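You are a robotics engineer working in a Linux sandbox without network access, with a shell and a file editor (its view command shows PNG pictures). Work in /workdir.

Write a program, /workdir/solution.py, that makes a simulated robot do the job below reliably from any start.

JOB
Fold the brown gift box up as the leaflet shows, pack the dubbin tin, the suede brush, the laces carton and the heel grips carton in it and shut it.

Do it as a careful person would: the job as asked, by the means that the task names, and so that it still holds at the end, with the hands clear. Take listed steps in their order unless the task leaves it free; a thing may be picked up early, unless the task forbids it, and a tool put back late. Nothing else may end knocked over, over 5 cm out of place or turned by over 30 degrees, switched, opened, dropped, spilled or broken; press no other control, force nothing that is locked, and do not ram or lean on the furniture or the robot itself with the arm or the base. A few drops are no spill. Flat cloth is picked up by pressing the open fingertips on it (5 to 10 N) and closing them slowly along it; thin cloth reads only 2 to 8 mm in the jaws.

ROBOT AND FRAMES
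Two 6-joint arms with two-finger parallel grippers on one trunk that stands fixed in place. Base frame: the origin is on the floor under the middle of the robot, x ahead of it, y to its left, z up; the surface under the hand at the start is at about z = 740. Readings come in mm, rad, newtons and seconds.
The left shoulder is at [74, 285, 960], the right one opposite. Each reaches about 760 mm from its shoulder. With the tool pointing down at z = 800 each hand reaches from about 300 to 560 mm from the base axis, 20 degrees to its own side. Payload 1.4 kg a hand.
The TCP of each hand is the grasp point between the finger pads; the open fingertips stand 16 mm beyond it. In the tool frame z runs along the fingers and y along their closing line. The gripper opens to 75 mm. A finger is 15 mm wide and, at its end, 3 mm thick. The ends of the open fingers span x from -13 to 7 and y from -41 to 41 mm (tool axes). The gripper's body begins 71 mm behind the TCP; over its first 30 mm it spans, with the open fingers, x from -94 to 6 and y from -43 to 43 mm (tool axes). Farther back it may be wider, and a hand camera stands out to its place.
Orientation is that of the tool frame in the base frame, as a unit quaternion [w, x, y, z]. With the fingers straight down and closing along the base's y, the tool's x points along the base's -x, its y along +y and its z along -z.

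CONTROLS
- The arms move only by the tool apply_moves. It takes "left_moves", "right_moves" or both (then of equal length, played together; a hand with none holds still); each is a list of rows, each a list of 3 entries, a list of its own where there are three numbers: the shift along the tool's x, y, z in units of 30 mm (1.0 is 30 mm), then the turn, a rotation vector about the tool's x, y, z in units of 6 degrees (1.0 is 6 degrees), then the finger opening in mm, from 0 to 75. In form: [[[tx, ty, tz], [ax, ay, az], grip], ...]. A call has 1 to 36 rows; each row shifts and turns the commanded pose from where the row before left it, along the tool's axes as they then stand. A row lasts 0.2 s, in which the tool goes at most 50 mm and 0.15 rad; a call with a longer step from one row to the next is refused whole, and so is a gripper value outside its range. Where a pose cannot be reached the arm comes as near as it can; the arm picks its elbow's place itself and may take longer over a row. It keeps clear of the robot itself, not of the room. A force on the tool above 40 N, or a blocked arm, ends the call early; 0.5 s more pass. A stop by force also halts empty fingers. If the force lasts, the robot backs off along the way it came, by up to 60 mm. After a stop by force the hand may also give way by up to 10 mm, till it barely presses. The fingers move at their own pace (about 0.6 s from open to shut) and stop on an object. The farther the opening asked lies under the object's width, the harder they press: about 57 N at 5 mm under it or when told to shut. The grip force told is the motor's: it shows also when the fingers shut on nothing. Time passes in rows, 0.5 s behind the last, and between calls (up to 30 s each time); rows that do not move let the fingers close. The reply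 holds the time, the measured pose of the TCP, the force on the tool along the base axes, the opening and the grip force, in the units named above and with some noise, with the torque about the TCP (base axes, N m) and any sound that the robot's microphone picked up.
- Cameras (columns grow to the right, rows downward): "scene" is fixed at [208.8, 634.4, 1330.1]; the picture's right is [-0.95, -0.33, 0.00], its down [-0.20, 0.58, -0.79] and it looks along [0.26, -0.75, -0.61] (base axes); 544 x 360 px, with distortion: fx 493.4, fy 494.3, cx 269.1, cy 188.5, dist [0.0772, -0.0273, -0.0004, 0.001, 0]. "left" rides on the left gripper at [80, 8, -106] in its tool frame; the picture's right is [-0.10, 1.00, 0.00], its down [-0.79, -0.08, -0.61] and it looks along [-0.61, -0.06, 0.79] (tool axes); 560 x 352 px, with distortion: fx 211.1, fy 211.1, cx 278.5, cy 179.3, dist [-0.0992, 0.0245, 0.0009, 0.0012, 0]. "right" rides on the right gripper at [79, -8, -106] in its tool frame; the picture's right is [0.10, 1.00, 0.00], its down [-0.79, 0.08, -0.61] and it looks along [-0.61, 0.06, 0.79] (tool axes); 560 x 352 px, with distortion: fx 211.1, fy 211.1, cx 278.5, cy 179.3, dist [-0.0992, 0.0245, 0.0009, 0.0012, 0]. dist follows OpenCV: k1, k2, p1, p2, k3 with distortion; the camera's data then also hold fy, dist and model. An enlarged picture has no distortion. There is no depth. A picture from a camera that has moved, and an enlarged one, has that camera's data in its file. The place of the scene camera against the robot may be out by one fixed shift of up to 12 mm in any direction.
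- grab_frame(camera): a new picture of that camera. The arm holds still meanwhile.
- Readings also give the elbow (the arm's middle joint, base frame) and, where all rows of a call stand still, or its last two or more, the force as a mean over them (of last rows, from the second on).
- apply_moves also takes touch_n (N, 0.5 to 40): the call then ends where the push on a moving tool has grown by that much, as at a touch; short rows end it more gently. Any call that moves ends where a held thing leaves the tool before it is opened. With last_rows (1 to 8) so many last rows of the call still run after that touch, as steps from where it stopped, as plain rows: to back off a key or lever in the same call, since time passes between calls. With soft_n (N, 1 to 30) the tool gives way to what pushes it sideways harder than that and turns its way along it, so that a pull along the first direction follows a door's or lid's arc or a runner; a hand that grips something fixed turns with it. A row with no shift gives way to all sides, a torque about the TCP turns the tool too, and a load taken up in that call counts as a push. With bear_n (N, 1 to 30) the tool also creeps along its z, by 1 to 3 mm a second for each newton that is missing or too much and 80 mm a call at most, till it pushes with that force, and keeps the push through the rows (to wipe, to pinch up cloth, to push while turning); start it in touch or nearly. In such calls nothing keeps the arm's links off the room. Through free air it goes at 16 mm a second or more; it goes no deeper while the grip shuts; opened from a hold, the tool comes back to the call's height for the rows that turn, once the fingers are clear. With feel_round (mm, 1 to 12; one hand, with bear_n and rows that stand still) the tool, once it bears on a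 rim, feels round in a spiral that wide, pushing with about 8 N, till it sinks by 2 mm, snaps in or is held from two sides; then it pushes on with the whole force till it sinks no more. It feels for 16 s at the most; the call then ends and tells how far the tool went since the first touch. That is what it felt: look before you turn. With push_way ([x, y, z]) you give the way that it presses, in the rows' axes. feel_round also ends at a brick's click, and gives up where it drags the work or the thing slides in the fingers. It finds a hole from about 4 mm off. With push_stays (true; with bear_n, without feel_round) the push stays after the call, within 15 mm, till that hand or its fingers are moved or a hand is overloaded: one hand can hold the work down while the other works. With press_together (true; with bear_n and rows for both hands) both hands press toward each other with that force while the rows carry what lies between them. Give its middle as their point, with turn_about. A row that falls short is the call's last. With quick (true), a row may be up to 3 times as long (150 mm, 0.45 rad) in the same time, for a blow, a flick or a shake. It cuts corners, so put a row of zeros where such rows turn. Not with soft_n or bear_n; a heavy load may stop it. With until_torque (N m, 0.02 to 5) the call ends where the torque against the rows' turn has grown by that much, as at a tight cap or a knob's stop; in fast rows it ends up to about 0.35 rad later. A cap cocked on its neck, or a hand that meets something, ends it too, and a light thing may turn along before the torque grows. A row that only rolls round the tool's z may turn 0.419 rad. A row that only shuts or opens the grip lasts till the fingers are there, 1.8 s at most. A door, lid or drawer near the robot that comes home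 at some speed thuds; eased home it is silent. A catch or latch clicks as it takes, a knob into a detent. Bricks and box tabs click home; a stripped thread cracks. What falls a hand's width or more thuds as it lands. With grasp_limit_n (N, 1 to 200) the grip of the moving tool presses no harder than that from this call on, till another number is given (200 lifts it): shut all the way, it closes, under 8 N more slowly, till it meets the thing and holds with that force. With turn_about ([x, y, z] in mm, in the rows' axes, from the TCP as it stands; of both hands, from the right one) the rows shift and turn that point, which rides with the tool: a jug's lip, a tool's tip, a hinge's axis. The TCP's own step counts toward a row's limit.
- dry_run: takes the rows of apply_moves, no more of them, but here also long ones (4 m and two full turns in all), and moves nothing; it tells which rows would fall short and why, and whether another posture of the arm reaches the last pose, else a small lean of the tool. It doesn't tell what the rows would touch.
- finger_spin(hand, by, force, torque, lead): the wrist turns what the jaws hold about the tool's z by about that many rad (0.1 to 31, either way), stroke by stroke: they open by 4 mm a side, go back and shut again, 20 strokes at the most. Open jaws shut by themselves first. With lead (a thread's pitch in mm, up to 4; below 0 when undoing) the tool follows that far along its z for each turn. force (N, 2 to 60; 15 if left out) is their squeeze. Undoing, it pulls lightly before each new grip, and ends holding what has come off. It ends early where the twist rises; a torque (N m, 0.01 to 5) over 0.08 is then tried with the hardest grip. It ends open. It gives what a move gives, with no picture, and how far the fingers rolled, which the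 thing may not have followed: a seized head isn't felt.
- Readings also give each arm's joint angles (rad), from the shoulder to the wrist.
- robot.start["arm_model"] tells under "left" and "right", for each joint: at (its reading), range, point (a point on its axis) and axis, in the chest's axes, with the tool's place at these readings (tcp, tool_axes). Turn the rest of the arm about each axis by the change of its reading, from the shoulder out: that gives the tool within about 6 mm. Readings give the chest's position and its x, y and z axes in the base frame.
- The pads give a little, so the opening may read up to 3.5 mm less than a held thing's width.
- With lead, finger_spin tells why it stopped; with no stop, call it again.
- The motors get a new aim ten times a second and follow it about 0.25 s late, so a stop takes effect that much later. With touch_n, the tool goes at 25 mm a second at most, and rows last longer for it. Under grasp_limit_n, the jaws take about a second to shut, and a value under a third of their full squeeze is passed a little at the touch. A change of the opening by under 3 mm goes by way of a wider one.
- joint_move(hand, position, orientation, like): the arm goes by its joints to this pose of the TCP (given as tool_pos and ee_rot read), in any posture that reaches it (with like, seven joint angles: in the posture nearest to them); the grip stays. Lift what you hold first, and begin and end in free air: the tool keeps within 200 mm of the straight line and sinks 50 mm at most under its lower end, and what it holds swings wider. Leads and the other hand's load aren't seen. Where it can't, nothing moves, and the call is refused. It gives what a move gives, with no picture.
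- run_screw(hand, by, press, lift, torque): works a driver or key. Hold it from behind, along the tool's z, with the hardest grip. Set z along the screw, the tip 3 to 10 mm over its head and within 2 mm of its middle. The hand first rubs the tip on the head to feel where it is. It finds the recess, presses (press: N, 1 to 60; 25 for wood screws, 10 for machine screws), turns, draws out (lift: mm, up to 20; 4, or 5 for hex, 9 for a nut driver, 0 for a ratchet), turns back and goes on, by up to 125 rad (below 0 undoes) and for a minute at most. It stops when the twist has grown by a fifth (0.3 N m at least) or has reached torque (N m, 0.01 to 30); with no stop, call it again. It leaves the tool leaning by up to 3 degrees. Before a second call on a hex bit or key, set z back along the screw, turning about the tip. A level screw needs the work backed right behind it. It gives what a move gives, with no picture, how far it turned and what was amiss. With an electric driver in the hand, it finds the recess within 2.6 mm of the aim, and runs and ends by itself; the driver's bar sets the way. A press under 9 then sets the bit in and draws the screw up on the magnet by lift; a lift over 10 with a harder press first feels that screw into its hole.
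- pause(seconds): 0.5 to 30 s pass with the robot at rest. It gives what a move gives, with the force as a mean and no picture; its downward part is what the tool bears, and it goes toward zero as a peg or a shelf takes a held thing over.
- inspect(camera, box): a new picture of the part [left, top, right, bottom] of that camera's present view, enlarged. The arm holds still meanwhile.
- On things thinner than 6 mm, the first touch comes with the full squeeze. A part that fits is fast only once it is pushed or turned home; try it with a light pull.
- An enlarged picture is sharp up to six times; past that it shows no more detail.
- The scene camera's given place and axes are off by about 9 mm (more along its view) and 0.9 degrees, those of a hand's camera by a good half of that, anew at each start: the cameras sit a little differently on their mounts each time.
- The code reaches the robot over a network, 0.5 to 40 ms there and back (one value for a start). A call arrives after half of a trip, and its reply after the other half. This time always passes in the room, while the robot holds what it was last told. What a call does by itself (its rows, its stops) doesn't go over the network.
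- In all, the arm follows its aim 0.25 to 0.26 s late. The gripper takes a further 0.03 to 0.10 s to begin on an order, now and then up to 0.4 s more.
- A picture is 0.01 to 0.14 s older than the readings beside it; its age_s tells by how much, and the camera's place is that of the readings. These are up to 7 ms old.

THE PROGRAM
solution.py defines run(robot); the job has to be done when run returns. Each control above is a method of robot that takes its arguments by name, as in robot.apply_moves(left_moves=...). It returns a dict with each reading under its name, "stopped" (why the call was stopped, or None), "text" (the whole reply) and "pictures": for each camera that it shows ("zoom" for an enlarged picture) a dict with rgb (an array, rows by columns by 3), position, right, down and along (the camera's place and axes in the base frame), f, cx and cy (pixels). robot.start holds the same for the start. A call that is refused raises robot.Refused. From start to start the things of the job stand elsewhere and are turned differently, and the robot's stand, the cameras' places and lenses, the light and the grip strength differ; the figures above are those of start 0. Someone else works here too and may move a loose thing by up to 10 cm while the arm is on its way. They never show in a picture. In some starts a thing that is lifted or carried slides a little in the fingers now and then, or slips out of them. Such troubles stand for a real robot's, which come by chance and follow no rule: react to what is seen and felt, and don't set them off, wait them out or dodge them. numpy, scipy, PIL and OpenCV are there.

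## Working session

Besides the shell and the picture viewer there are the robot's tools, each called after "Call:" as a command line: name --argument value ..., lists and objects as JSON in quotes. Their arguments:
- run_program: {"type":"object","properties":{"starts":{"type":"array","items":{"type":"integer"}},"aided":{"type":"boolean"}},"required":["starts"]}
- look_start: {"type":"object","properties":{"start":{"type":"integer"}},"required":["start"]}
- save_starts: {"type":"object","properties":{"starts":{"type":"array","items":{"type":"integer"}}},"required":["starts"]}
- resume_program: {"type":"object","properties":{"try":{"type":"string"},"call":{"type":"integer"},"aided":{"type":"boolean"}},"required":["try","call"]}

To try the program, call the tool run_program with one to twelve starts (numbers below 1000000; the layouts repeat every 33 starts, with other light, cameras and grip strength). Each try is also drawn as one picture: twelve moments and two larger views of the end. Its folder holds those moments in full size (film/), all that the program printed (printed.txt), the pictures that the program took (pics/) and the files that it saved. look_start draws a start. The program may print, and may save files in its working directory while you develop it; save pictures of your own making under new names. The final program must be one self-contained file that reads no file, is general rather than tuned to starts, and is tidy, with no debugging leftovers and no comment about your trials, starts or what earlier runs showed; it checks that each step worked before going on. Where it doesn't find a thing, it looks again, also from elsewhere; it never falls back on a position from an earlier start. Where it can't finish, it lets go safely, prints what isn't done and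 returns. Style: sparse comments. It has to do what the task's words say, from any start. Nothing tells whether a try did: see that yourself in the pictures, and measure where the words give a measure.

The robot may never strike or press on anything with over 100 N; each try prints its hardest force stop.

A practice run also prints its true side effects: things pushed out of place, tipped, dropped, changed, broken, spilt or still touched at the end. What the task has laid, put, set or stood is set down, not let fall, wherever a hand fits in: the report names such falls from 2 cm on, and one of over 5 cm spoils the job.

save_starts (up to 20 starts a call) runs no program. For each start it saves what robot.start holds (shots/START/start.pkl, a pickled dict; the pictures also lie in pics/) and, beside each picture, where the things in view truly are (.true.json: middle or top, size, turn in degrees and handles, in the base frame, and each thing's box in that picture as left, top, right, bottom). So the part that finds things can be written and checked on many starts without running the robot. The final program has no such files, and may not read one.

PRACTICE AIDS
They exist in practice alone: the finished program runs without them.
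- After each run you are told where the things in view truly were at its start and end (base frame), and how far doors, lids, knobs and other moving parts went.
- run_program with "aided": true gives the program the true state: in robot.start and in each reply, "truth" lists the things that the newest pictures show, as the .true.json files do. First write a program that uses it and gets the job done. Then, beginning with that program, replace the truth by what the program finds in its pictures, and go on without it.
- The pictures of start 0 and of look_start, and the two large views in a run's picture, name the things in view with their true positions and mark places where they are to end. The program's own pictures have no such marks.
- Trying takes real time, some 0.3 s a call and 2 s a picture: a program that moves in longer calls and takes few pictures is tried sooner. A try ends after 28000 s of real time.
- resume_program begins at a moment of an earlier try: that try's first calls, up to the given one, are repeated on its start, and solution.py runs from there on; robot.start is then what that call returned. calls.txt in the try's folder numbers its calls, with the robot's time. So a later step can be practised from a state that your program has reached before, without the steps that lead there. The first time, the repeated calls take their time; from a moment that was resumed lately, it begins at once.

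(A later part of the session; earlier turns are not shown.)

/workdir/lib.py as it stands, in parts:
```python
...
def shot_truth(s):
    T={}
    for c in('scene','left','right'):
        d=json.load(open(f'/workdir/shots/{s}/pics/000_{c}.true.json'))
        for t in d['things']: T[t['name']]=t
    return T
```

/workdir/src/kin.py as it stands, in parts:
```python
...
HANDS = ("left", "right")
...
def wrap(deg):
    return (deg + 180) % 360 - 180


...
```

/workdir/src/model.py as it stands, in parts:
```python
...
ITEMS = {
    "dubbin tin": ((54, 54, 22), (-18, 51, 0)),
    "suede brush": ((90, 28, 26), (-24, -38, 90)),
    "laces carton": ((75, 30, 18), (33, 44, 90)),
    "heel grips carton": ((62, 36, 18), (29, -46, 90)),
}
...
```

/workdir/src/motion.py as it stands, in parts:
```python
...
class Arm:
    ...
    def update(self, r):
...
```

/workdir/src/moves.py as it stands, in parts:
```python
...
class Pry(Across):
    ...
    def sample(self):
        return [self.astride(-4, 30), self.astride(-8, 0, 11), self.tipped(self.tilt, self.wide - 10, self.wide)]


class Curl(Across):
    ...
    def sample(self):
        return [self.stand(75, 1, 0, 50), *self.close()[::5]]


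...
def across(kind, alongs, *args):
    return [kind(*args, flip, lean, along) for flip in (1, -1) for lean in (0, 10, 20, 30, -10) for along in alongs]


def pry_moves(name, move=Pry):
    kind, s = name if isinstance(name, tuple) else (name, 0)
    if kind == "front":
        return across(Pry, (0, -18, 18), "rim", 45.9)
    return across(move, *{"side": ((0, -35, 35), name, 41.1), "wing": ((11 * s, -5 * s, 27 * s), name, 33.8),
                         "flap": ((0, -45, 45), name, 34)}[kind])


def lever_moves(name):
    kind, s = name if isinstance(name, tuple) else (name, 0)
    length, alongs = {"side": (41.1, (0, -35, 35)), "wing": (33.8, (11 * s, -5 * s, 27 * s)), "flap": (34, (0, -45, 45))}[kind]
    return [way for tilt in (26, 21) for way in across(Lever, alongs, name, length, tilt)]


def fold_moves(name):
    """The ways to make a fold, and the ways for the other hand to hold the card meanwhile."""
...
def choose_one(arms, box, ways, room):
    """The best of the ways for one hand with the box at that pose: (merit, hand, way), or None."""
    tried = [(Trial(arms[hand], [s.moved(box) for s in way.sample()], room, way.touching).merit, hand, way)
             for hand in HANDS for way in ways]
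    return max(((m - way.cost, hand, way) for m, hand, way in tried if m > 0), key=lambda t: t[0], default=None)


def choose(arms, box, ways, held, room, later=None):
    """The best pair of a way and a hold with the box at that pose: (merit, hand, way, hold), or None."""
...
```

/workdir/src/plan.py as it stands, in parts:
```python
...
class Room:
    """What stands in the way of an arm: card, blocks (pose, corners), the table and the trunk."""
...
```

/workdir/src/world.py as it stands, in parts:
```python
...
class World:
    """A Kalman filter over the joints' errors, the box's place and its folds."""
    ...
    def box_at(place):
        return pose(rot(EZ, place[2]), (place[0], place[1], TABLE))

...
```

```bash
cd /workdir; cat src/fit.py src/world.py
```

```text
# ---------------------------------------------------------------- fitting the card to pictures

def in_polygon(pts, poly):
    x, y = pts[..., 0, None], pts[..., 1, None]
    a, b = poly, np.roll(poly, -1, 0)
    cross = (a[:, 1] > y) != (b[:, 1] > y)
    at = a[:, 0] + (y - a[:, 1]) * (b[:, 0] - a[:, 0]) / np.where(a[:, 1] == b[:, 1], 1, b[:, 1] - a[:, 1])
    return (cross & (x < at)).sum(-1) % 2 == 1


NAMES = list(PANELS)
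OUTLINES = [np.array(PANELS[n][3], float) for n in NAMES]


def card_marks(step=9.0):
    """Points along the cuts and creases: place, outward direction, panel, and the crease's panel or -1."""
    marks = []
    for k, outline in [*enumerate(OUTLINES), *((0, np.array(s)) for s in SLOTS)]:
        hole = len(outline) == 4 and k == 0 and abs(outline[0, 0]) < 60
        for a, b in zip(outline, np.roll(outline, -1, 0)):
            length = np.linalg.norm(b - a)
            if length < 7:
                continue
            out = vec(b[1] - a[1], a[0] - b[0]) / length
            if in_polygon((a + b) / 2 + 0.3 * out, outline) != hole:
                out = -out
            n = max(1, round((length - 3) / step))
            for t in (np.arange(n) + 0.5) / n:
                p = a + (b - a) * (1.5 + t * (length - 3)) / length
                beyond = [j for j, o in enumerate(OUTLINES) if j != k and in_polygon(p + 0.5 * out, o)]
                if not beyond:
                    marks.append((*p, *out, k, -1))
                elif PANELS[NAMES[beyond[0]]][0] == NAMES[k]:
                    marks.append((*p, *out, k, beyond[0]))
    return np.array(marks)


MARKS = card_marks()


def all_panel_poses(angles):
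    out = {}
    for name, (parent, point, axis, _) in PANELS.items():
        out[name] = np.eye(4) if parent is None else out[parent] @ about(
            (*point, CARD / 2), (*axis, 0), angles.get(name, 0.0))
    return np.array([out[n] for n in NAMES])


def finger_mask(view, tool, width):
    """Where the hand's own fingers and body stand in its picture."""
    mask = np.zeros(view.rgb.shape[:2], np.uint8)
    parts = [[(x, y, z) for x in (8, -95) for y in (-50, 50) for z in (-68, -80)]]
    for s in (1, -1):
        parts.append([(x, s * (width / 2 + y), z) for z, xs, ys in (
            (18, (-8, 7), (-2, 5)), (-25, (-45, 8), (-2, 14)), (-72, (-95, 8), (-2, 28))) for x in xs for y in ys])
    for part in parts:
        px = view.pixels(move_pts(tool, part))
        cv2.fillConvexPoly(mask, cv2.convexHull(np.clip(px, -5e3, 5e3).astype(np.int32)), 1)
    return cv2.dilate(mask, np.ones((5, 5), np.uint8))


class Sight:
    """The marks of the card as one picture should show them, and how well it shows them at each sideways shift."""

    SUB = 2

    def __init__(self, view, camera, angles, reach, panels=None):
        frames = all_panel_poses(angles)
        eye = camera[:3, 3]
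        m = MARKS if panels is None else MARKS[np.isin(MARKS[:, 4], [NAMES.index(n) for n in panels])]
        k, child, out = m[:, 4].astype(int), m[:, 5].astype(int), np.c_[m[:, 2:4], 0 * m[:, 0]]
        local_eye = np.einsum("nji,nj->ni", frames[:, :3, :3], eye - frames[:, :3, 3])
        local = np.c_[m[:, :2], np.full(len(m), CARD / 2)]
        to_eye = local_eye[k] - local
        to_eye /= np.linalg.norm(to_eye, axis=1)[:, None]
        facing, above = (to_eye * out).sum(1), to_eye[:, 2]
        bent = np.radians([angles.get(n, 0.0) for n in NAMES])[child] * (child >= 0)
        corner = abs(bent) > 0.45
        crease, face = (child >= 0) & ~corner, (child < 0) & (facing > 0.12)
        beyond = above * np.cos(bent) - facing * np.sin(bent)
        inward = np.c_[-np.sin(bent / 2), np.cos(bent / 2)] * np.sign(bent)[:, None]
        grazing = np.c_[above, -facing] / (np.hypot(above, facing) + 1e-9)[:, None]
        grazing *= -np.sign((grazing * inward).sum(1))[:, None]
        hollow = (above * bent > 0) & (beyond * bent > 0)
        off = np.where(hollow[:, None], inward / np.maximum(np.cos(bent / 2), 0.4)[:, None],
                       np.where((above * beyond > 0)[:, None], -inward, grazing))
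        off = np.where(corner[:, None], off, np.c_[0 * above, np.sign(above) * ~face])
        local = np.c_[local + CARD / 2 * (off[:, :1] * out + off[:, 1:] * EZ), np.ones(len(m))]
        P = np.einsum("nij,nj->ni", frames[k], local)[:, :3]
        keep = ~crease | (above > 0.15)
        for j, F in enumerate(frames):
            q, e = (P - F[:3, 3]) @ F[:3, :3], local_eye[j]
            with np.errstate(divide="ignore", invalid="ignore"):
                t = (CARD / 2 - q[:, 2]) / (e[2] - q[:, 2])
            hit = (t > 0) & (t < 1) & (k != j) & (child != j) & (abs(q[:, 2] - CARD / 2) > 1.7)
            if hit.any():
                keep[hit] &= ~in_polygon((q[hit] + t[hit, None] * (e - q[hit]))[:, :2], OUTLINES[j])

        def shifted(d):
            return view.pixels(P + np.einsum("nij,nj->ni", frames[k][:, :3, :3], d), camera) - px

        px = view.pixels(P, camera)
        along = shifted(np.c_[-m[:, 3], m[:, 2], 0 * k] * 0.1) * 10
        scale = np.linalg.norm(along, axis=1) + 1e-9
        normal = along[:, ::-1] * (1, -1) / scale[:, None]
        wide = abs((shifted(np.where(crease[:, None], out * 4.5, EZ * CARD)) * normal).sum(1))
        keep &= view.inside(px, 4) & ((P - eye) @ camera[:3, 2] > 25) & (scale > 0.12)
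        keep &= (~crease | (wide > 1.0))
        if view.mask is not None:
            at = np.clip(px, 0, view.size - 1).astype(int)
            keep &= view.mask[at[:, 1], at[:, 0]] == 0
        self.view, self.reach = view, reach
        self.k, self.local, self.px, self.normal = k[keep], local[keep], px[keep], normal[keep]
        self.crease, self.face, self.corner = crease[keep], face[keep], corner[keep]
        self.score = self.scores(along[keep], wide[keep]) if keep.any() else np.zeros((0, 2 * reach * self.SUB + 1))

    def scores(self, along, wide):
        view, sub, pad = self.view, self.SUB, 14
        s = np.arange(-(self.reach + pad) * sub, (self.reach + pad) * sub + 1) / sub
        length = np.clip(4 * np.linalg.norm(along, axis=1), 3, 9)
        t = np.linspace(-1, 1, 7)[None, :, None] * (along * (length / np.linalg.norm(along, axis=1))[:, None])[:, None]
        grid = (self.px[:, None, None] + t[:, :, None] + s[:, None] * self.normal[:, None, None]).astype(np.float32)
        grid = grid.reshape(-1, len(s), 2)
        strip = cv2.remap(view.tones(), grid, None, cv2.INTER_LINEAR, borderValue=(0, 0, 0, 1))
        strip = strip.reshape(len(self.px), 7, len(s), 4).mean(1)
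        total = np.cumsum(strip, 1)
        rows, mid = np.arange(len(strip))[:, None], np.arange(pad * sub, len(s) - pad * sub)[None]

        def mean(lo, hi):
            lo, hi = (np.round(np.broadcast_to(x, len(strip)) * sub).astype(int)[:, None] for x in (lo, hi))
            return (total[rows, mid + hi] - total[rows, mid + lo - 1]) / (hi - lo + 1)[..., None]

        half = np.clip(wide / 2, 0.5, 7)
        core = np.maximum(half - 0.5, 0.5) * np.where(self.crease, 0.7, 1)
        near, far = half + 0.8, half + np.where(self.crease, 1.8 + 0.7 * half, 2.3)
        middle, left, right = mean(-core, core), mean(-far, -near), mean(near, far)
        dl, dr = left[..., 0] - middle[..., 0], right[..., 0] - middle[..., 0]
        dark = np.maximum(0.75 * np.minimum(dl, dr) + 0.25 * np.minimum(np.maximum(dl, dr), 3 * np.minimum(dl, dr)), 0)

        def jump(at):
            slope = (mean(at + 3, at + 5) - mean(at + 0.5, at + 2.5) + mean(at - 2.5, at - 0.5) - mean(at - 5, at - 3)) / 2
            return np.linalg.norm((mean(at + 0.5, at + 2) - mean(at - 2, at - 0.5) - slope)[..., :3] * (1, 1.5, 1.5), axis=-1)

        r = dark / np.where(self.crease, 0.03, np.clip(0.04 * wide, 0.04, 0.2))[:, None]
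        borders = (jump(-half) + jump(half)) / 0.2
        r = np.where(self.face[:, None], np.maximum(r, borders), np.where(self.crease[:, None], r, jump(0) / 0.05))
        score = r * r / (1 + r * r) * (0.8 + 0.2 * r / np.maximum(ndimage.maximum_filter1d(r, 13, 1), 1e-6)) ** 3
        return (score * (np.maximum(left[..., 3], right[..., 3]) < 0.05)).astype(np.float32)

    def shifts(self, camera, angles):
        P = np.einsum("nij,nj->ni", all_panel_poses(angles)[self.k], self.local)[:, :3]
        return ((self.view.pixels(P, camera) - self.px) * self.normal).sum(1)


def carried_by(name):
    """The panel and those that hang on it."""
    return [name, *(n for child in NAMES if PANELS[child][0] == name for n in carried_by(child))]


def scan_fold(view, camera, angles, name, low, high):
    """How well the picture shows the panel at each angle: the angles, and a value for each."""
    tried = np.arange(low, high + 1, 1.5 if name in ("back", "lid") else 3)
    values = []
    for a in tried:
        score = Sight(view, camera, {**angles, name: a}, 6, carried_by(name)).score
        near = score[:, 8:17] * np.exp(-0.5 * (np.arange(-4, 5) / 3.5) ** 2)
        values.append((near.max(1, initial=0) - 0.5 * score.mean(1) - 0.25).sum())
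    return tried, np.array(values)


def climb(score, J, prior_at, x, widths):
    """Moves x (in units of its prior spread) so that the shifts J x sit on peaks of the score rows."""
    s = (np.arange(score.shape[1]) - score.shape[1] // 2) / Sight.SUB
    for width in widths:
        for _ in range(3):
            w = score * np.exp(-0.5 * ((s - (J @ x)[:, None]) / width) ** 2)
            mass = w.sum(1) + 1e-9
            target = w @ s / mass
            weight = np.minimum(mass / (Sight.SUB * min(width, 1.5) * 1.5), 1) ** 2 / (0.5 + width) ** 2
            H = (J.T * weight) @ J + np.eye(len(x))
            x = np.linalg.solve(H, (J.T * weight) @ target + prior_at)
    return x, H


def score_at(score, shifts):
    at = np.clip(np.round(shifts * Sight.SUB).astype(int) + score.shape[1] // 2, 0, score.shape[1] - 1)
    return score[np.arange(len(score)), at]


class Fit:
    """Finds the parameters for which scene(x) = (camera poses in the box frame, folds) matches the pictures."""

    def __init__(self, views, scene, spread, panels=None, tries=6000):
        spread = np.array(spread, float)
        rng = np.random.default_rng(0)
        x = np.zeros(len(spread))
        for stage, reach in enumerate((None, 8, 5)):
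            cameras, angles = scene(x * spread)
            if reach is None:
                probe = [Sight(v, c, angles, 1, panels) for v, c in zip(views, cameras)]
                swing = np.linalg.norm(self.slopes(probe, scene, x, spread), axis=1)
                reach = int(np.clip(2.8 * np.percentile(swing, 80), 6, 45)) if len(swing) else 6
            sights = [Sight(v, c, angles, reach, panels) for v, c in zip(views, cameras)]
            score = np.concatenate([s.score for s in sights])
            J = self.slopes(sights, scene, x, spread)
            if len(score) < 4:
                self.x, self.H, self.count, self.quality, self.sights = x * spread, np.eye(len(x)), 0, 0.0, []
                self.sigma = spread
                return
            score -= 0.7 * score.mean(1, keepdims=True)
            peaks = np.maximum(score, 0)
            if stage == 0:
                step = self.search(score, peaks, J, rng, tries, reach)
            else:
                step, H = climb(peaks, J, -x, np.zeros(len(x)), (2.5, 1.5, 1) if stage == 1 else (1.2, 0.8))
            x = x + step
        self.x, self.H, self.sights = x * spread, H, sights
        self.sigma = np.sqrt(np.diag(np.linalg.inv(H))) * spread
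        self.hits = score_at(ndimage.maximum_filter1d(peaks, 3, 1), J @ step)
        self.k = np.concatenate([s.k for s in sights])
        self.count, self.quality = len(self.hits), float(self.hits.mean())

    @staticmethod
    def slopes(sights, scene, x, spread):
        columns = []
        for d in np.eye(len(x)) * 0.02:
            cameras, angles = scene((x + d) * spread)
            columns.append(np.concatenate([s.shifts(c, angles) for s, c in zip(sights, cameras)]) / 0.02)
        return np.array(columns).T

    @staticmethod
    def search(score, peaks, J, rng, tries, reach):
        n = J.shape[1]
        X, value = rng.normal(size=(tries, n)) * 1.1, None
        for blur, noise in ((reach / 9, 0.35), (reach / 14, 0.18), (reach / 22, 0.08), (reach / 30, 0)):
            soft = ndimage.gaussian_filter1d(score, max(blur, 0.7) * Sight.SUB, axis=1) * max(blur / 1.2, 1)
            value = score_at(soft, X @ J.T).sum(1) - 0.25 * (X * X).sum(1)
            X = X[np.argsort(-value)[:60]]
            if noise:
                X = np.concatenate([X, np.repeat(X, tries // 120, 0) + noise * rng.normal(size=(tries // 120 * 60, n))])
        ends = [climb(peaks, J, np.zeros(n), x, (3, 2, 1.2))[0] for x in X[:48:6]]
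        return max(ends, key=lambda x: score_at(score, J @ x).sum() - 0.25 * x @ x)


# Outline of a finger: (z, x) of the slanted edge of its inner face, (z, thickness) of its straight edge.
FINGER_SLANT = np.array([(-32, -38.9), (-24, -33.4), (-16, -28.2), (-8, -23.2), (0, -18), (6, -12.9), (10, -9.3),
                         (13, -6.7)])
FINGER_BACK = np.array([(-54, 24.2), (-46, 22.3), (-38, 19), (-30, 15.6), (-22, 12.3), (-14, 9), (-6, 6.8), (0, 5.7),
                        (6, 4.7), (10, 3.9)])


def camera_mount(view, mount, width):
    """The camera's true pose on the tool, from the outline of the fingers in its picture, and how well it fits."""
    marks = []
    for s in (1, -1):
        marks += [((x, s * width / 2, z), (d, 0, 1), -EX)
                  for (z, x), d in zip(FINGER_SLANT, np.gradient(*FINGER_SLANT.T[::-1]))]
        marks += [((6, s * (width / 2 + y), z), (0, s * d, 1), s * EY)
                  for (z, y), d in zip(FINGER_BACK, np.gradient(*FINGER_BACK.T[::-1]))]
        marks.append(((6, s * (width / 2 + 1.3), 16), EY, EX))
    P, along, outward = np.array(marks).transpose(1, 0, 2)

    def camera(x):
        return mount @ pose(rotv(np.radians(x[:3] * 0.5)), x[3:] * (4, 4, 7))

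    x = np.zeros(6)
    for reach in (40, 6):
        px = view.pixels(P, camera(x))
        t = view.pixels(P + 0.1 * along, camera(x)) - px
        t /= np.linalg.norm(t, axis=1)[:, None]
        n = t[:, ::-1] * (1, -1)
        n *= np.sign(((view.pixels(P + 0.1 * outward, camera(x)) - px) * n).sum(1))[:, None]
        s = np.arange(-2 * reach - 4, 2 * reach + 5) / 2
        grid = px[:, None, None] + vec(-1.2, 0, 1.2)[:, None, None] * t[:, None, None] + s[:, None] * n[:, None, None]
        strip = cv2.remap(view.tones(), grid.reshape(-1, len(s), 2).astype(np.float32), None, cv2.INTER_LINEAR)
        strip = strip.reshape(len(P), 3, len(s), 4).mean(1)
        light = np.exp(strip[..., 0])
        warm = light * (0.5 + strip[..., 1] + strip[..., 2])
        r = np.maximum(2 * (warm[:, 6:-2] - warm[:, 2:-6]) / (light[:, 8:] + light[:, :-8]), 0)
        score = r / (r + 0.3) * (r / np.maximum(ndimage.maximum_filter1d(r, 9, 1), 1e-6)) ** 4
        J = np.array([((view.pixels(P, camera(x + d)) - px) * n).sum(1) / 0.02 for d in np.eye(6) * 0.02]).T
        score, J = np.tile(score, (5, 1)), np.tile(J, (5, 1))
        if reach > 6:
            step = Fit.search(score - 0.7 * score.mean(1, keepdims=True), 2 * score, J, np.random.default_rng(0), 6000,
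                              reach)
        else:
            step = climb(2 * score, J, -x, np.zeros(6), (2, 1.2, 0.8))[0]
        x = x + step
    return camera(x), float(score_at(score, J @ step).mean())


# ---------------------------------------------------------------- what is known of the arms and the box

FOLDS = NAMES[1:]
JOINT_DOUBT = vec(1.2, 1.5, 2.0, 3.0, 2.5, 2.5)  # degrees, fixed for a start
PLAY_DOUBT = vec(0.35, 0.25, 0.3, 0.8, 0.7, 0.9)  # degrees, changes as a joint moves


class World:
    """A Kalman filter over the joints' errors, the box's place and its folds."""

    def __init__(self, rig, place, doubt):
        self.rig = rig
        self.mean = np.r_[np.zeros(24), place, np.zeros(len(FOLDS))]
        self.cov = np.diag(np.r_[JOINT_DOUBT, PLAY_DOUBT, JOINT_DOUBT, PLAY_DOUBT, doubt, np.zeros(len(FOLDS))] ** 2)

    @property
    def place(self):
        return self.mean[24:27].copy()

    @property
    def box(self):
        return self.box_at(self.place)

    @staticmethod
    def box_at(place):
        return pose(rot(EZ, place[2]), (place[0], place[1], TABLE))

    @property
    def angles(self):
        return dict(zip(FOLDS, self.mean[27:]))

    def crease(self, name):
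        """x along the crease, y the way its panel lies when flat, z the way it rises."""
        parent, point, axis, _ = PANELS[name]
        a = vec(*axis, 0)
        return self.box @ panel_pose(parent, self.angles) @ pose(np.c_[a, np.cross(EZ, a), EZ], (*point, CARD / 2))

    def loosen(self, shift, turn):
        self.cov[24:27, 24:27] += np.diag(vec(shift, shift, turn) ** 2)

    def moved_to(self, box_in_tool, tool):
        box = tool @ box_in_tool
        self.mean[24:27] = box[0, 3], box[1, 3], heading(box[:3, 0])
        self.loosen(9, 4)

    def expect(self, name, angle, doubt=0.0):
        k = 27 + FOLDS.index(name)
        self.mean[k], self.cov[k], self.cov[:, k] = angle, 0, 0
        self.cov[k, k] = doubt ** 2

    def age(self, hand):
        arm, k = self.rig.arm[hand], 6 + 12 * HANDS.index(hand)
        keep = np.ones(len(self.mean))
        keep[k:k + 6] = 0.97 * np.exp(-np.degrees(arm.travel) / 12)
        arm.travel = np.zeros(6)
        self.mean *= keep
        self.cov *= np.outer(keep, keep)
        self.cov[k:k + 6, k:k + 6] += np.diag(PLAY_DOUBT ** 2 * (1 - keep[k:k + 6] ** 2))

    def picture(self, hand):
        arm = self.rig.arm[hand]
        reply = self.rig.robot.grab_frame(camera=hand)
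        view = View(reply["pictures"][hand])
        if arm.mount is None:
            arm.mount, quality = camera_mount(view, inv(arm.read) @ view.T, arm.width)
            print("mount", hand, arm.mount[:3, 3], quality)
        view.mask = finger_mask(view, view.T @ inv(arm.mount), arm.width)
        self.reply = reply
        return view

    def look(self, hand, panels=None, least=0.33):
        arm, k = self.rig.arm[hand], 12 * HANDS.index(hand)
        view = self.picture(hand)
        self.age(hand)
        free = [j for j in range(27, len(self.mean)) if self.cov[j, j] > 0.01]
        pick = np.eye(len(self.mean))
        A = np.r_[pick[k:k + 6] + pick[k + 6:k + 12], pick[24:27], pick[free]]
        S = A @ self.cov @ A.T
        L, known = np.linalg.cholesky(S), self.angles

        def scene(z):
            y = A @ self.mean + L @ z
            camera = arm_frames(hand, arm.q + np.radians(y[:6]))[-1] @ arm.mount
            return [inv(self.box_at(y[6:9])) @ camera], {**known, **{FOLDS[j - 27]: a for j, a in zip(free, y[9:])}}

        fit = Fit([view], scene, np.full(len(S), 1.3), panels)
        self.fit, self.view, self.seen = fit, view, scene(fit.x)
        if fit.count < 25 or fit.quality < least:
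            return False
        left = np.linalg.inv(np.eye(len(S)) + 0.5 * (fit.H - np.eye(len(S))) / 1.3 ** 2)
        gain = self.cov @ A.T @ np.linalg.inv(S)
        self.mean += gain @ L @ fit.x
        self.cov -= gain @ (S - L @ left @ L.T) @ gain.T
        for i, h in enumerate(HANDS):
            self.rig.arm[h].set_offset(np.radians(self.mean[12 * i:12 * i + 6] + self.mean[12 * i + 6:12 * i + 12]))
        return True
```

```bash
cd /workdir; cat lib.py dev.py; cat b.sh rr.sh
```

```text
import sys,pickle,time,glob,os,json; sys.path.insert(0,'/workdir')
for _f in open('/workdir/order.txt').read().split(): exec(compile(open(f'/workdir/src/{_f}.py').read(),_f,'exec'))
from dev import *
from PIL import Image
def rdpose(r,h):
    w,x,y,z=r[h+'_ee_rot']; return pose(Rotation.from_quat([x,y,z,w]).as_matrix(),r[h+'_tool_pos'])
def draw(v,cam,angles,im=None,col=(0,255,255),sc=1):
    im=cv2.resize(v.rgb,None,fx=sc,fy=sc,interpolation=cv2.INTER_CUBIC) if im is None else im
    s=Sight(v,cam,angles,1)
    for p,f,c in zip(s.px,s.face,s.crease):
        cv2.circle(im,tuple((((p+.5)*sc-.5)*16).astype(int).tolist()),int(16*1.0),(255,0,0) if f else (0,0,255) if c else col,-1,cv2.LINE_AA,4)
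    return im
def sheet(ims,ncol,fn='/workdir/tmp/m.png'):
    h=max(i.shape[0] for i in ims); w=max(i.shape[1] for i in ims); nr=(len(ims)+ncol-1)//ncol
    M=np.zeros((nr*h,ncol*w,3),np.uint8)
    for k,i in enumerate(ims): M[k//ncol*h:k//ncol*h+i.shape[0],k%ncol*w:k%ncol*w+i.shape[1]]=i
    Image.fromarray(M).save(fn)
def hand_views(L):
    last=None
    for i,(n,kw,r,C) in enumerate(L):
        if 'left_tool_pos' in r: last=r
        if n in('grab_frame','inspect') and kw['camera']!='scene':
            h=kw['camera']; v=View(list(r['pictures'].values())[0]); T=rdpose(last,h)
            v.mask=finger_mask(v,T,last[h+'_gripper_width'])
            yield i,h,v,T,last,r,C
def shot_truth(s):
    T={}
    for c in('scene','left','right'):
        d=json.load(open(f'/workdir/shots/{s}/pics/000_{c}.true.json'))
        for t in d['things']: T[t['name']]=t
    return T
"""Development harness: logs every call."""
import pickle, atexit, time
import numpy as np
np.set_printoptions(precision=1,suppress=True,linewidth=170)
class Logged:
    def __init__(s,robot):
        s.r=robot; s.start=robot.start; s.Refused=robot.Refused; s.log=[('start',{},robot.start,None)]; s.extra=None; s.n=0; s.n0=0; s.meta={}
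    def __getattr__(s,name):
        f=getattr(s.r,name)
        def call(**kw):
            s.n+=1
            r=f(**kw)
            s.log.append((name,kw,r,s.extra() if s.extra else None)); return r
        return call
    def save(s): pickle.dump([('skip',{},{},None)]*s.n0+s.log,open('log.pkl','wb')); pickle.dump(s.meta,open('meta.pkl','wb'))
def true_box(truth,pose,rot,EZ):
    b=[t for t in truth if t['name']=='brown gift box']
    if not b: return None
    b=b[0]
    return pose(rot(EZ,b['yaw']+90),(b['centre'][0],b['centre'][1],740))
SHORT={'left side':'Ls','right side':'Rs','left front ear':'Lfe','right front ear':'Rfe','left back ear':'Lbe','right back ear':'Rbe','front wall':'fw','wall top':'wt','inner wall':'iw','back wall':'bw','lid':'lid','lid flap':'flap','left lid wing':'Lw','right lid wing':'Rw'}
def tsum(r):
    out=[]
    for t in r.get('truth') or []:
        n=t['name']
        if n=='brown gift box': out.append(f"box{[int(x) for x in t['centre']]}y{t['yaw']+90:.0f}t{t['tilt']}")
        elif n.startswith('brown') and 'now' in t and abs(t['now'])>0.5: out.append(f"{SHORT[n[15:]]}={t['now']:.0f}")
    return ' '.join(out)
cd /workdir; (for f in $(cat order.txt); do cat src/$f.py; done; cat tmp/head.py ${1:-tmp/e.py}) > solution.py; python3 -m py_compile solution.py
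cd /workdir; d=$(ls -dt runs/* | head -1); grep -v " look " $d/printed.txt | sed -E 's/ at \[[^]]*\]//; s/ +/ /g' | cut -c1-${2:-150} | head -${1:-60}
```

View /workdir/start0/pics/000_scene.png

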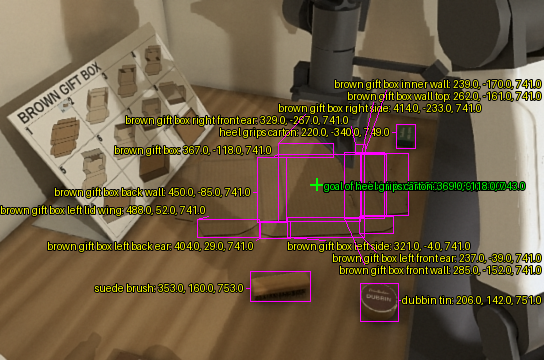

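```bash
cd /workdir; cat tmp/top.py; cat tmp/map.py; ls tmp/*.png | head -30; cat > tmp/lay.py <<'E'
from lib import *
for s in range(33):
    T=shot_truth(s); b=T['brown gift box']
    print(s,[int(x) for x in b['centre'][:2]],int(wrap(b['yaw']+90)),' '.join(f"{n[:4]}({int(T[n]['centre'][0])},{int(T[n]['centre'][1])},{int(T[n]['yaw'])})" if n in T else n[:4]+'?' for n in ITEMS))
print(T.keys())
E
./py tmp/lay.py
```

```text
from lib import *
ims=[]
sc=4.0
for s in range(33):
    st=pickle.load(open(f'shots/{s}/start.pkl','rb'))
    v=View(st['pictures']['scene'])
    ys,xs=np.meshgrid(np.arange(450,-620,-sc),np.arange(900,100,-sc))
    P=np.stack([xs,ys,np.full_like(xs,740)],-1)
    px=v.pixels(P).astype(np.float32)
    im=cv2.remap(v.rgb,px,None,cv2.INTER_LINEAR)
    im=(255*(im/np.percentile(im,99)).clip(0,1)**.8).astype(np.uint8)
    T=shot_truth(s); b=T['brown gift box']; B=pose(rot(EZ,b['yaw']+90),(*b['centre'][:2],740))
    f=lambda p:np.c_[(450-p[:,1])/sc,(900-p[:,0])/sc].round().astype(np.int32)
    for o in OUTLINES: cv2.polylines(im,[f(move_pts(B,np.c_[o,0*o[:,0]]))],True,(0,255,255),1)
    for n,c in (('dubbin tin',(255,0,255)),('suede brush',(255,255,0)),('laces carton',(255,0,0)),('heel grips carton',(0,255,0))):
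        if n in T:
            t=T[n]; M=pose(rot(EZ,t['yaw']),t['centre']); cv2.polylines(im,[f(move_pts(M,np.array([(1,1,0),(1,-1,0),(-1,-1,0),(-1,1,0)])*t['size']/2))],True,c,1)
    for x in (300,500,700): cv2.line(im,(0,int((900-x)/sc)),(8,int((900-x)/sc)),(255,255,255))
    cv2.line(im,(int(450/sc),190),(int(450/sc),200),(255,255,255))
    cv2.putText(im,str(s),(3,14),0,.5,(255,255,255),1); ims.append(im)
sheet(ims,6)
from lib import *
from multiprocessing import Pool
class A(Arm):
    def __init__(s,h): s.hand=h; s.offset=np.zeros(6)
arms={h:A(h) for h in HANDS}
OPS=[('side',-1),('side',1),('front ear',-1),('front ear',1),('back ear',-1),('back ear',1),'front',('wing',-1),('wing',1),'flap','back']
ONLY=eval(sys.argv[4]) if len(sys.argv)>4 else range(11)
MV={}
for i,n in enumerate(OPS):
    ways,held=fold_moves(n)
    for w in ways: w.keys=w.sample()
    ang={m:85. for m in OPS[:i]}
    if i>6: ang.update(rim=90,inner=90,front=90)
    if i>9: ang.update(flap=55)
    MV[n]=ways,held,ang,(None if 'ear' in n[0] or n=='back' else pry_moves(n))
def ev(p):
    B=World.box_at(p); out=''
    for i,n in enumerate(OPS):
        if i not in ONLY: continue
        ways,held,ang,pry=MV[n]; room=Room(B,ang,[])
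        b=choose(arms,B,ways,held,room)
        out+='.' if not b else '?' if pry and not choose_one(arms,B,pry,room) else b[1][0].upper() if b[0]>4 else b[1][0]
        if i in(1,5,6): out+=' '
    return out
if __name__=='__main__':
    TH=eval(sys.argv[1]); XS=eval(sys.argv[2]); YS=eval(sys.argv[3])
    P=[(x,y,t) for t in TH for x in XS for y in YS]
    with Pool(2) as pool: R=dict(zip(P,pool.map(ev,P,4)))
    print('ops: Rs Ls | Rfe Lfe Rbe Lbe | front | Rw Lw flap ; columns y=',YS)
    for t in TH:
        for x in XS: print(f'{t:4d} {x}','   '.join(R[x,y,t] for y in YS))
tmp/all0.png
tmp/all1.png
tmp/all2.png
tmp/m.png
tmp/rect.png
tmp/s0_left.png
tmp/s0_right.png
tmp/s0_scene.png
0 [367, -118] 22 dubb(206,142,-173) sued(353,160,-151) lace(397,-375,-166) heel(220,-340,-87)
1 [412, -178] -8 dubb(428,94,-77) sued(614,142,-20) lace(355,-383,-26) heel(452,-408,116)
2 [529, 11] -170 dubb(568,205,102) sued(381,218,-1) lace(486,-385,43) heel(382,-383,-152)
3 [437, -162] 22 dubb(456,93,79) sued(573,135,148) lace(389,-449,77) heel(566,-340,-28)
4 [369, -44] -1 dubb(432,230,20) sued(327,188,8) lace(494,-262,38) heel(277,-295,24)
5 [339, -106] -6 dubb(208,100,80) sued(339,124,-13) lace(310,-318,-164) heel(412,-336,19)
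6 [420, -76] 21 dubb(352,140,-108) sued(625,228,65) lace(377,-354,65) heel(508,-269,80)
7 [362, -134] 12 dubb(409,100,60) sued(515,109,62) lace(606,-323,5) heel(359,-376,-166)
8 [491, -52] -24 dubb(548,264,-113) sued(343,126,-96) lace(432,-267,-87) heel(474,-380,-24)
9 [425, -47] -10 dubb(694,100,32) sued(387,214,-109) lace(394,-270,88) heel(484,-351,-156)
10 [451, -93] -17 dubb(588,233,-174) sued(501,173,59) lace(547,-423,158) heel(504,-334,-52)
11 [400, -72] 17 dubb(493,233,-117) sued(508,144,1) lace(632,-300,87) heel(442,-303,159)
12 [410, -38] 31 dubb(385,172,171) sued(467,266,-148) lace(476,-274,-39) heel(566,-200,104)
13 [352, -33] -7 dubb(263,154,-15) sued(250,269,5) lace(269,-244,-139) heel(205,-330,94)
14 [464, -114] 162 dubb(354,204,62) sued(554,106,33) lace(398,-344,-140) heel(279,-286,-49)
15 [417, -44] -30 dubb(388,156,110) sued(322,272,172) lace(299,-256,114) heel(465,-339,-133)
16 [356, -104] -1 dubb(329,202,-132) sued(516,87,54) lace(403,-363,-78) heel(571,-320,142)
17 [391, -85] 14 dubb(293,154,-166) sued(549,218,53) lace(556,-293,-59) heel(420,-397,37)
18 [399, -87] -11 dubb(331,136,4) sued(526,160,133) lace(379,-298,-121) heel(569,-362,-29)
19 [490, -194] 85 dubb(630,124,20) sued(402,135,39) lace(365,-421,116) heel(582,-402,9)
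20 [404, -113] -32 dubb(344,178,107) sued(541,108,-56) lace(322,-391,35) heel(430,-379,-14)
21 [448, -123] -7 dubb(490,139,66) sued(633,100,-175) lace(329,-390,1) heel(416,-319,92)
22 [427, -91] -33 dubb(361,254,-61) sued(498,216,-41) lace(312,-352,9) heel(508,-371,-116)
23 [414, -37] -1 dubb(404,183,107) sued(505,241,24) lace(370,-364,-131) heel(551,-352,39)
24 [438, -124] 3 dubb(520,150,-102) sued(386,117,-44) lace(367,-418,51) heel(578,-310,177)
25 [505, 16] 177 dubb(329,230,-77) sued(440,247,95) lace(364,-201,-66) heel(446,-261,160)
26 [333, -115] -139 dubb(196,86,-36) sued(342,179,11) lace(412,-417,113) heel(548,-384,53)
27 [445, -53] 21 dubb(315,156,-27) sued(438,175,70) lace(477,-244,179) heel(516,-341,-83)
28 [334, -35] -4 dubb(380,232,-138) sued(488,201,70) lace(273,-274,149) heel(516,-326,12)
29 [465, -61] 40 dubb(602,204,146) sued(406,162,13) lace(696,-178,58) heel(506,-279,-134)
30 [374, -16] -11 dubb(414,164,20) sued(327,238,-69) lace(480,-366,-13) heel(410,-285,-114)
31 [424, -169] -31 dubb(429,171,-45) sued(436,85,176) lace(327,-486,-23) heel(435,-456,135)
32 [447, -130] 13 dubb(362,111,128) sued(521,172,3) lace(552,-444,-10) heel(334,-438,42)
dict_keys(['brown gift box', 'dubbin tin', 'brown gift box inside', 'suede brush', 'laces carton', 'heel grips carton', 'brown gift box left front ear', 'brown gift box left side', 'brown gift box right front ear', 'brown gift box inner wall', 'brown gift box wall top', 'skate wheel', 'brown gift box front wall', 'brown gift box left back ear', 'thumb nut', 'brown gift box right side'])
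```

```bash
cd /workdir; ./py tmp/top.py; time ./py tmp/map.py "(-90,)" "(400,)" "(0,)"
```

```text
multiprocessing.pool.RemoteTraceback: 
"""
Traceback (most recent call last):
  File "/workdir/tmp/map.py", line 21, in ev
    b=choose(arms,B,ways,held,room)
  File "moves", line 384, in choose
  File "plan", line 83, in __init__
  File "plan", line 83, in <genexpr>
  File "plan", line 59, in clearance
ValueError: ('side', 'l') is not in list
"""

The above exception was the direct cause of the following exception:

Traceback (most recent call last):
  File "/workdir/tmp/map.py", line 28, in <module>
    with Pool(2) as pool: R=dict(zip(P,pool.map(ev,P,4)))
                                       ~~~~~~~~^^^^^^^^
ValueError: ('side', 'l') is not in list

real	0m2.861s
user	0m2.995s
sys	0m0.070s
```

View /workdir/tmp/m.png

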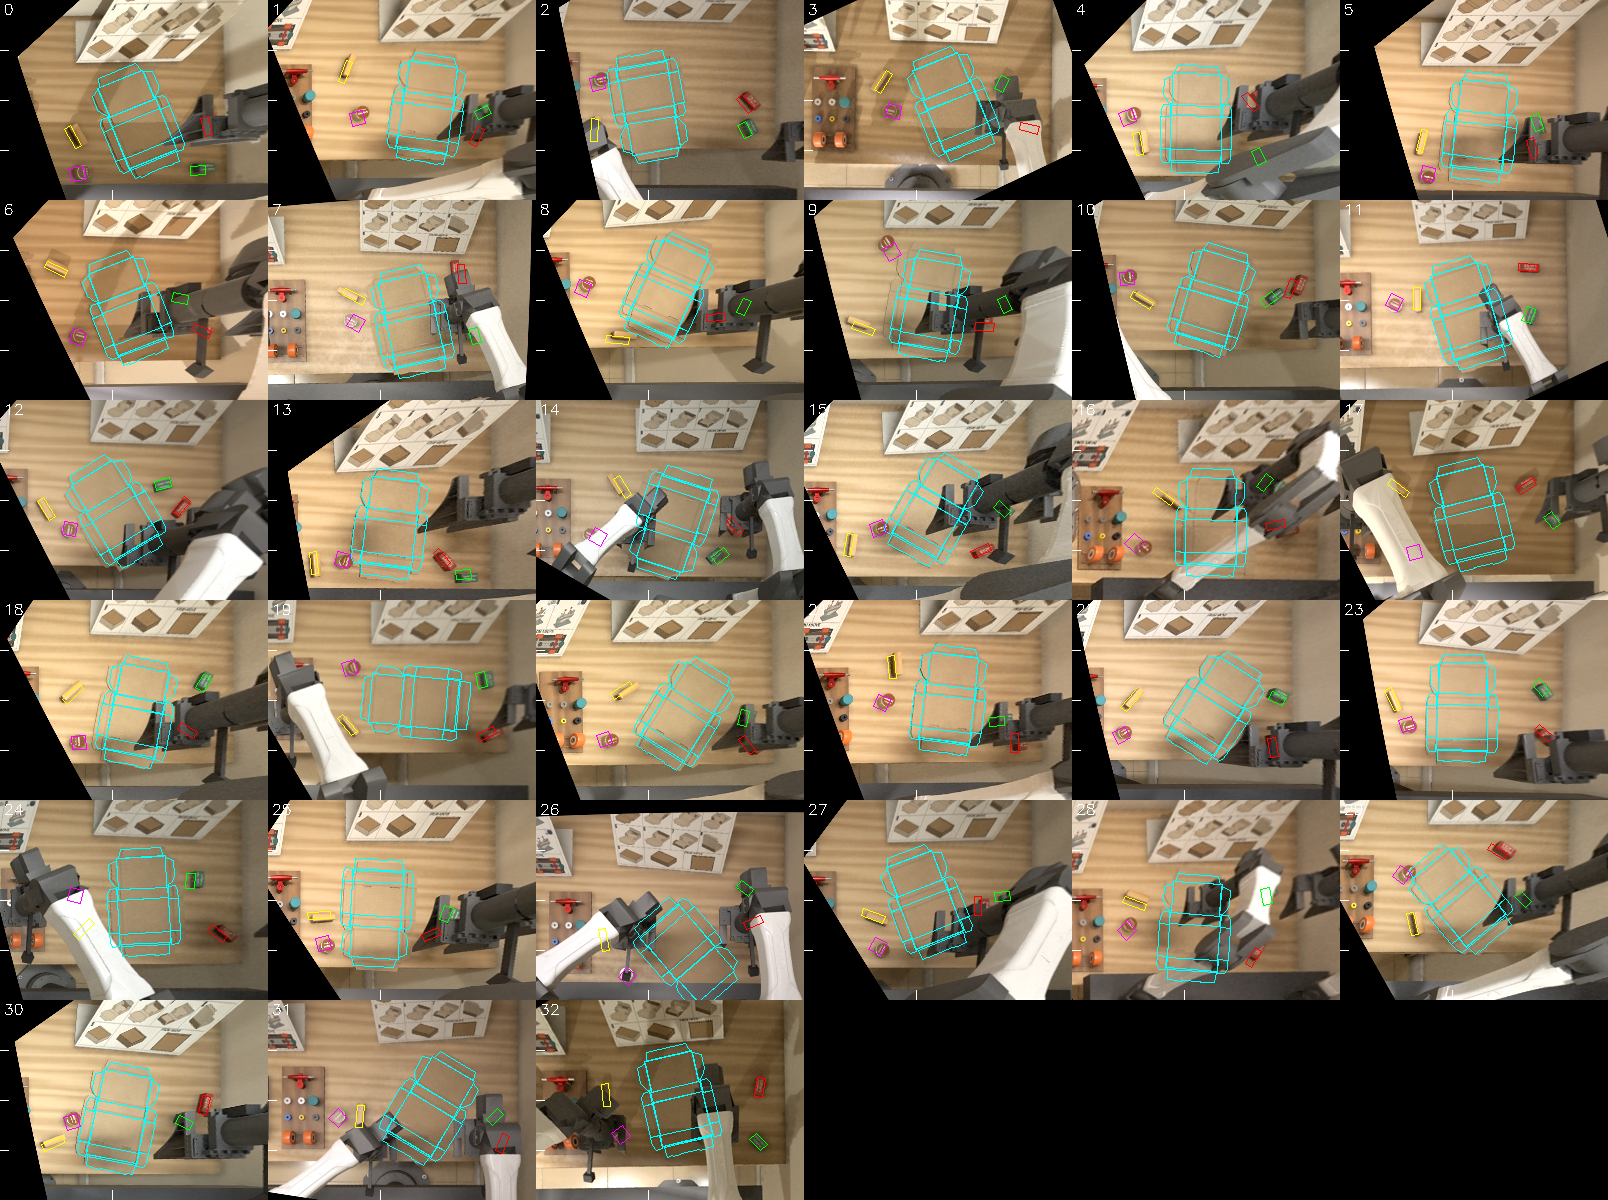

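```bash
cd /workdir; cat > tmp/map.py <<'E'
from lib import *
from multiprocessing import Pool
class A(Arm):
    def __init__(s,h): s.hand=h; s.offset=np.zeros(6)
arms={h:A(h) for h in HANDS}
OPS=[('side',-1),('side',1),('front ear',-1),('front ear',1),('back ear',-1),('back ear',1),'front',('wing',-1),('wing',1),'flap','back','shut']
ONLY=eval(sys.argv[4]) if len(sys.argv)>4 else range(12)
MV={}
for i,n in enumerate(OPS):
    ang={m:85. for m in OPS[:i]}
    if i>6: ang.update(rim=90,inner=90,front=90)
    if i>9: ang.update(flap=55)
    if i>10: ang.update(back=90,lid=58)
    if i in(2,3,4,5,6,10):
        ways,held=fold_moves(n)
        for w in ways: w.keys=w.sample()
    else: ways,held=(lever_moves(n) if i<11 else None),None
    MV[n]=ways,held,ang
def sym(b): return '.' if not b else b[1][0].upper() if b[0]>4 else b[1][0]
def ev(p):
    B=World.box_at(p); out=''
    for i,n in enumerate(OPS):
        if i not in ONLY: continue
        ways,held,ang=MV[n]; room=Room(B,ang,[])
        if n=='shut': out+=sym(choose_one(arms,B,across(Shut,(0,)),Room(B,{**ang,'lid':90,'flap':90},[])))+sym(choose_one(arms,B,across(Tuck,(0,)),Room(B,{**ang,'lid':90,'flap':90},[])))
        elif held is None: out+=sym(choose_one(arms,B,ways,room))
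        else:
            if n=='front': out+=sym(choose_one(arms,B,pry_moves(n),room))
            out+=sym(choose(arms,B,ways,held,room,Room(B,{**ang,'back':92,'lid':14},[]) if n=='back' else None))
        if i in(1,5,6,9,10): out+=' '
    return out
if __name__=='__main__':
    TH=eval(sys.argv[1]); XS=eval(sys.argv[2]); YS=eval(sys.argv[3])
    P=[(x,y,t) for t in TH for x in XS for y in YS]
    with Pool(2) as pool: R=dict(zip(P,pool.map(ev,P,2)))
    print('ops: Rs Ls | Rfe Lfe Rbe Lbe | pry front | Rw Lw flap | back | shut tuck; columns y=',YS)
    for t in TH:
        for x in XS: print(f'{t:4d} {x}','   |  '.join(R[x,y,t] for y in YS))
E
time ./py tmp/map.py "(-125,-110,-95,-80,-60,-30,0)" "(370,400,430,460)" "(-70,-30,10)"
```

```text
ops: Rs Ls | Rfe Lfe Rbe Lbe | pry front | Rw Lw flap | back | shut tuck; columns y= (-70, -30, 10)
-125 370 RR LRlR LL .RR . .L   |  RR LLlR LL .RR . .L   |  LR LLlR LL .RR . .L
-125 400 RR L.lR LL .RR r .L   |  RR LLlR LL .RR r .L   |  RR LLlR LL .RR r .L
-125 430 RR L.RR LL RRR r RL   |  RR L.rR LL RRR r RL   |  RR L..R LL RRR r RL
-125 460 RR L.RR LL RRR r RL   |  RR L.rR LL RRR r RL   |  RR L..R LL RRR r RL
-110 370 RR LLRR LL .RR R RL   |  RR LLRR LL .RR R RL   |  RR LLRR LL .RR R RL
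-110 400 RR LlRR LL RRR r RL   |  RR LLRR LL RRR R RL   |  LR LLRR LL RRR R RL
-110 430 RR LlRR LL RRR R RL   |  RR LlRR LL RRR r RL   |  RR LLRR LL RRR r RL
-110 460 RR L.RR LL RRR r RL   |  RR L.RR LL RRR r RL   |  RR LLRR LL RRR r RL
 -95 370 RR LLRR LL rRR R RL   |  RR LLRR LL rRR R RL   |  rR LLRR LL rRR R RL
 -95 400 RR LLRR RL RRR R RL   |  RR LLRR LL RRR R RL   |  LR LLRR LL RRR R RL
 -95 430 RR LlRR LL RRR R RL   |  Rr LlRR LL RRR R RL   |  Rr LLRR LL RRR R RL
 -95 460 R. L.RR LL RRR R RL   |  R. LlRR LL RRR R RL   |  R. LlRr LL RRR R RL
 -80 370 lR LLRR RL RRR R RL   |  LL LLRR LL RRR R RL   |  LL LLRR LL RRR R RL
 -80 400 RR LLRR RL RRR R RL   |  LL LLRR RL RRR R RL   |  LL LLRR LL RRR R RL
 -80 430 R. LlRR RL R.R R RL   |  Ll LLRR LL R.R R RL   |  LL LLRR LL R.R R RL
 -80 460 R. L.RR RL R.R R RL   |  L. LlRR LL R.R R RL   |  L. LLRr LL R.R R RL
 -60 370 RR .LRR RL RRR r RL   |  LL .LRR RL RrR r RL   |  LL .LRR LL R.R R RL
 -60 400 RL rLRR RL R.R r RL   |  RL rLRR RL R.R r RL   |  LL rLRR RL R.R R RL
 -60 430 RL .LRR RL R.R r .L   |  LL lLRR RL R.R r rL   |  LL lLRr RL R.R r RL
 -60 460 LL ..Rr RL R.R r .L   |  LL .LR. RL r.R r .L   |  LL lLR. RL r.R r .L
 -30 370 RR LlRR Rl R.R . .R   |  RL L.RR RL R.R . .R   |  LL LlR. RL RlR . .R
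 -30 400 RR L.R. RL R.R . .R   |  RL L.R. RL R.r . .L   |  LL LlR. RL rlR . .L
 -30 430 RL L.R. RL r.. . .L   |  LL LlR. RL r.. . .L   |  LL LlR. RL ... . .L
 -30 460 RL r.R. RL r.. . .L   |  LL LlR. Rl ... . .L   |  LL LlR. Rl ... . .L
   0 370 RR RLRL .. Rr. . ..   |  RL RLRL .. rl. . ..   |  RL RLRL .. rl. . ..
   0 400 RR RLRL R. r.. . .l   |  RL RLRL R. r.. . .r   |  RL RLRL L. .l. . .l
   0 430 RR RLRL Rl r.. . .L   |  RL RLRL R. ... . .L   |  RL RLRL L. ... . .L
   0 460 RR RLR. Rl ... . .L   |  RL RLRl R. ... . .L   |  RL RLRL L. ... . .L
real	1m58.310s
user	3m52.168s
sys	0m0.127s
```

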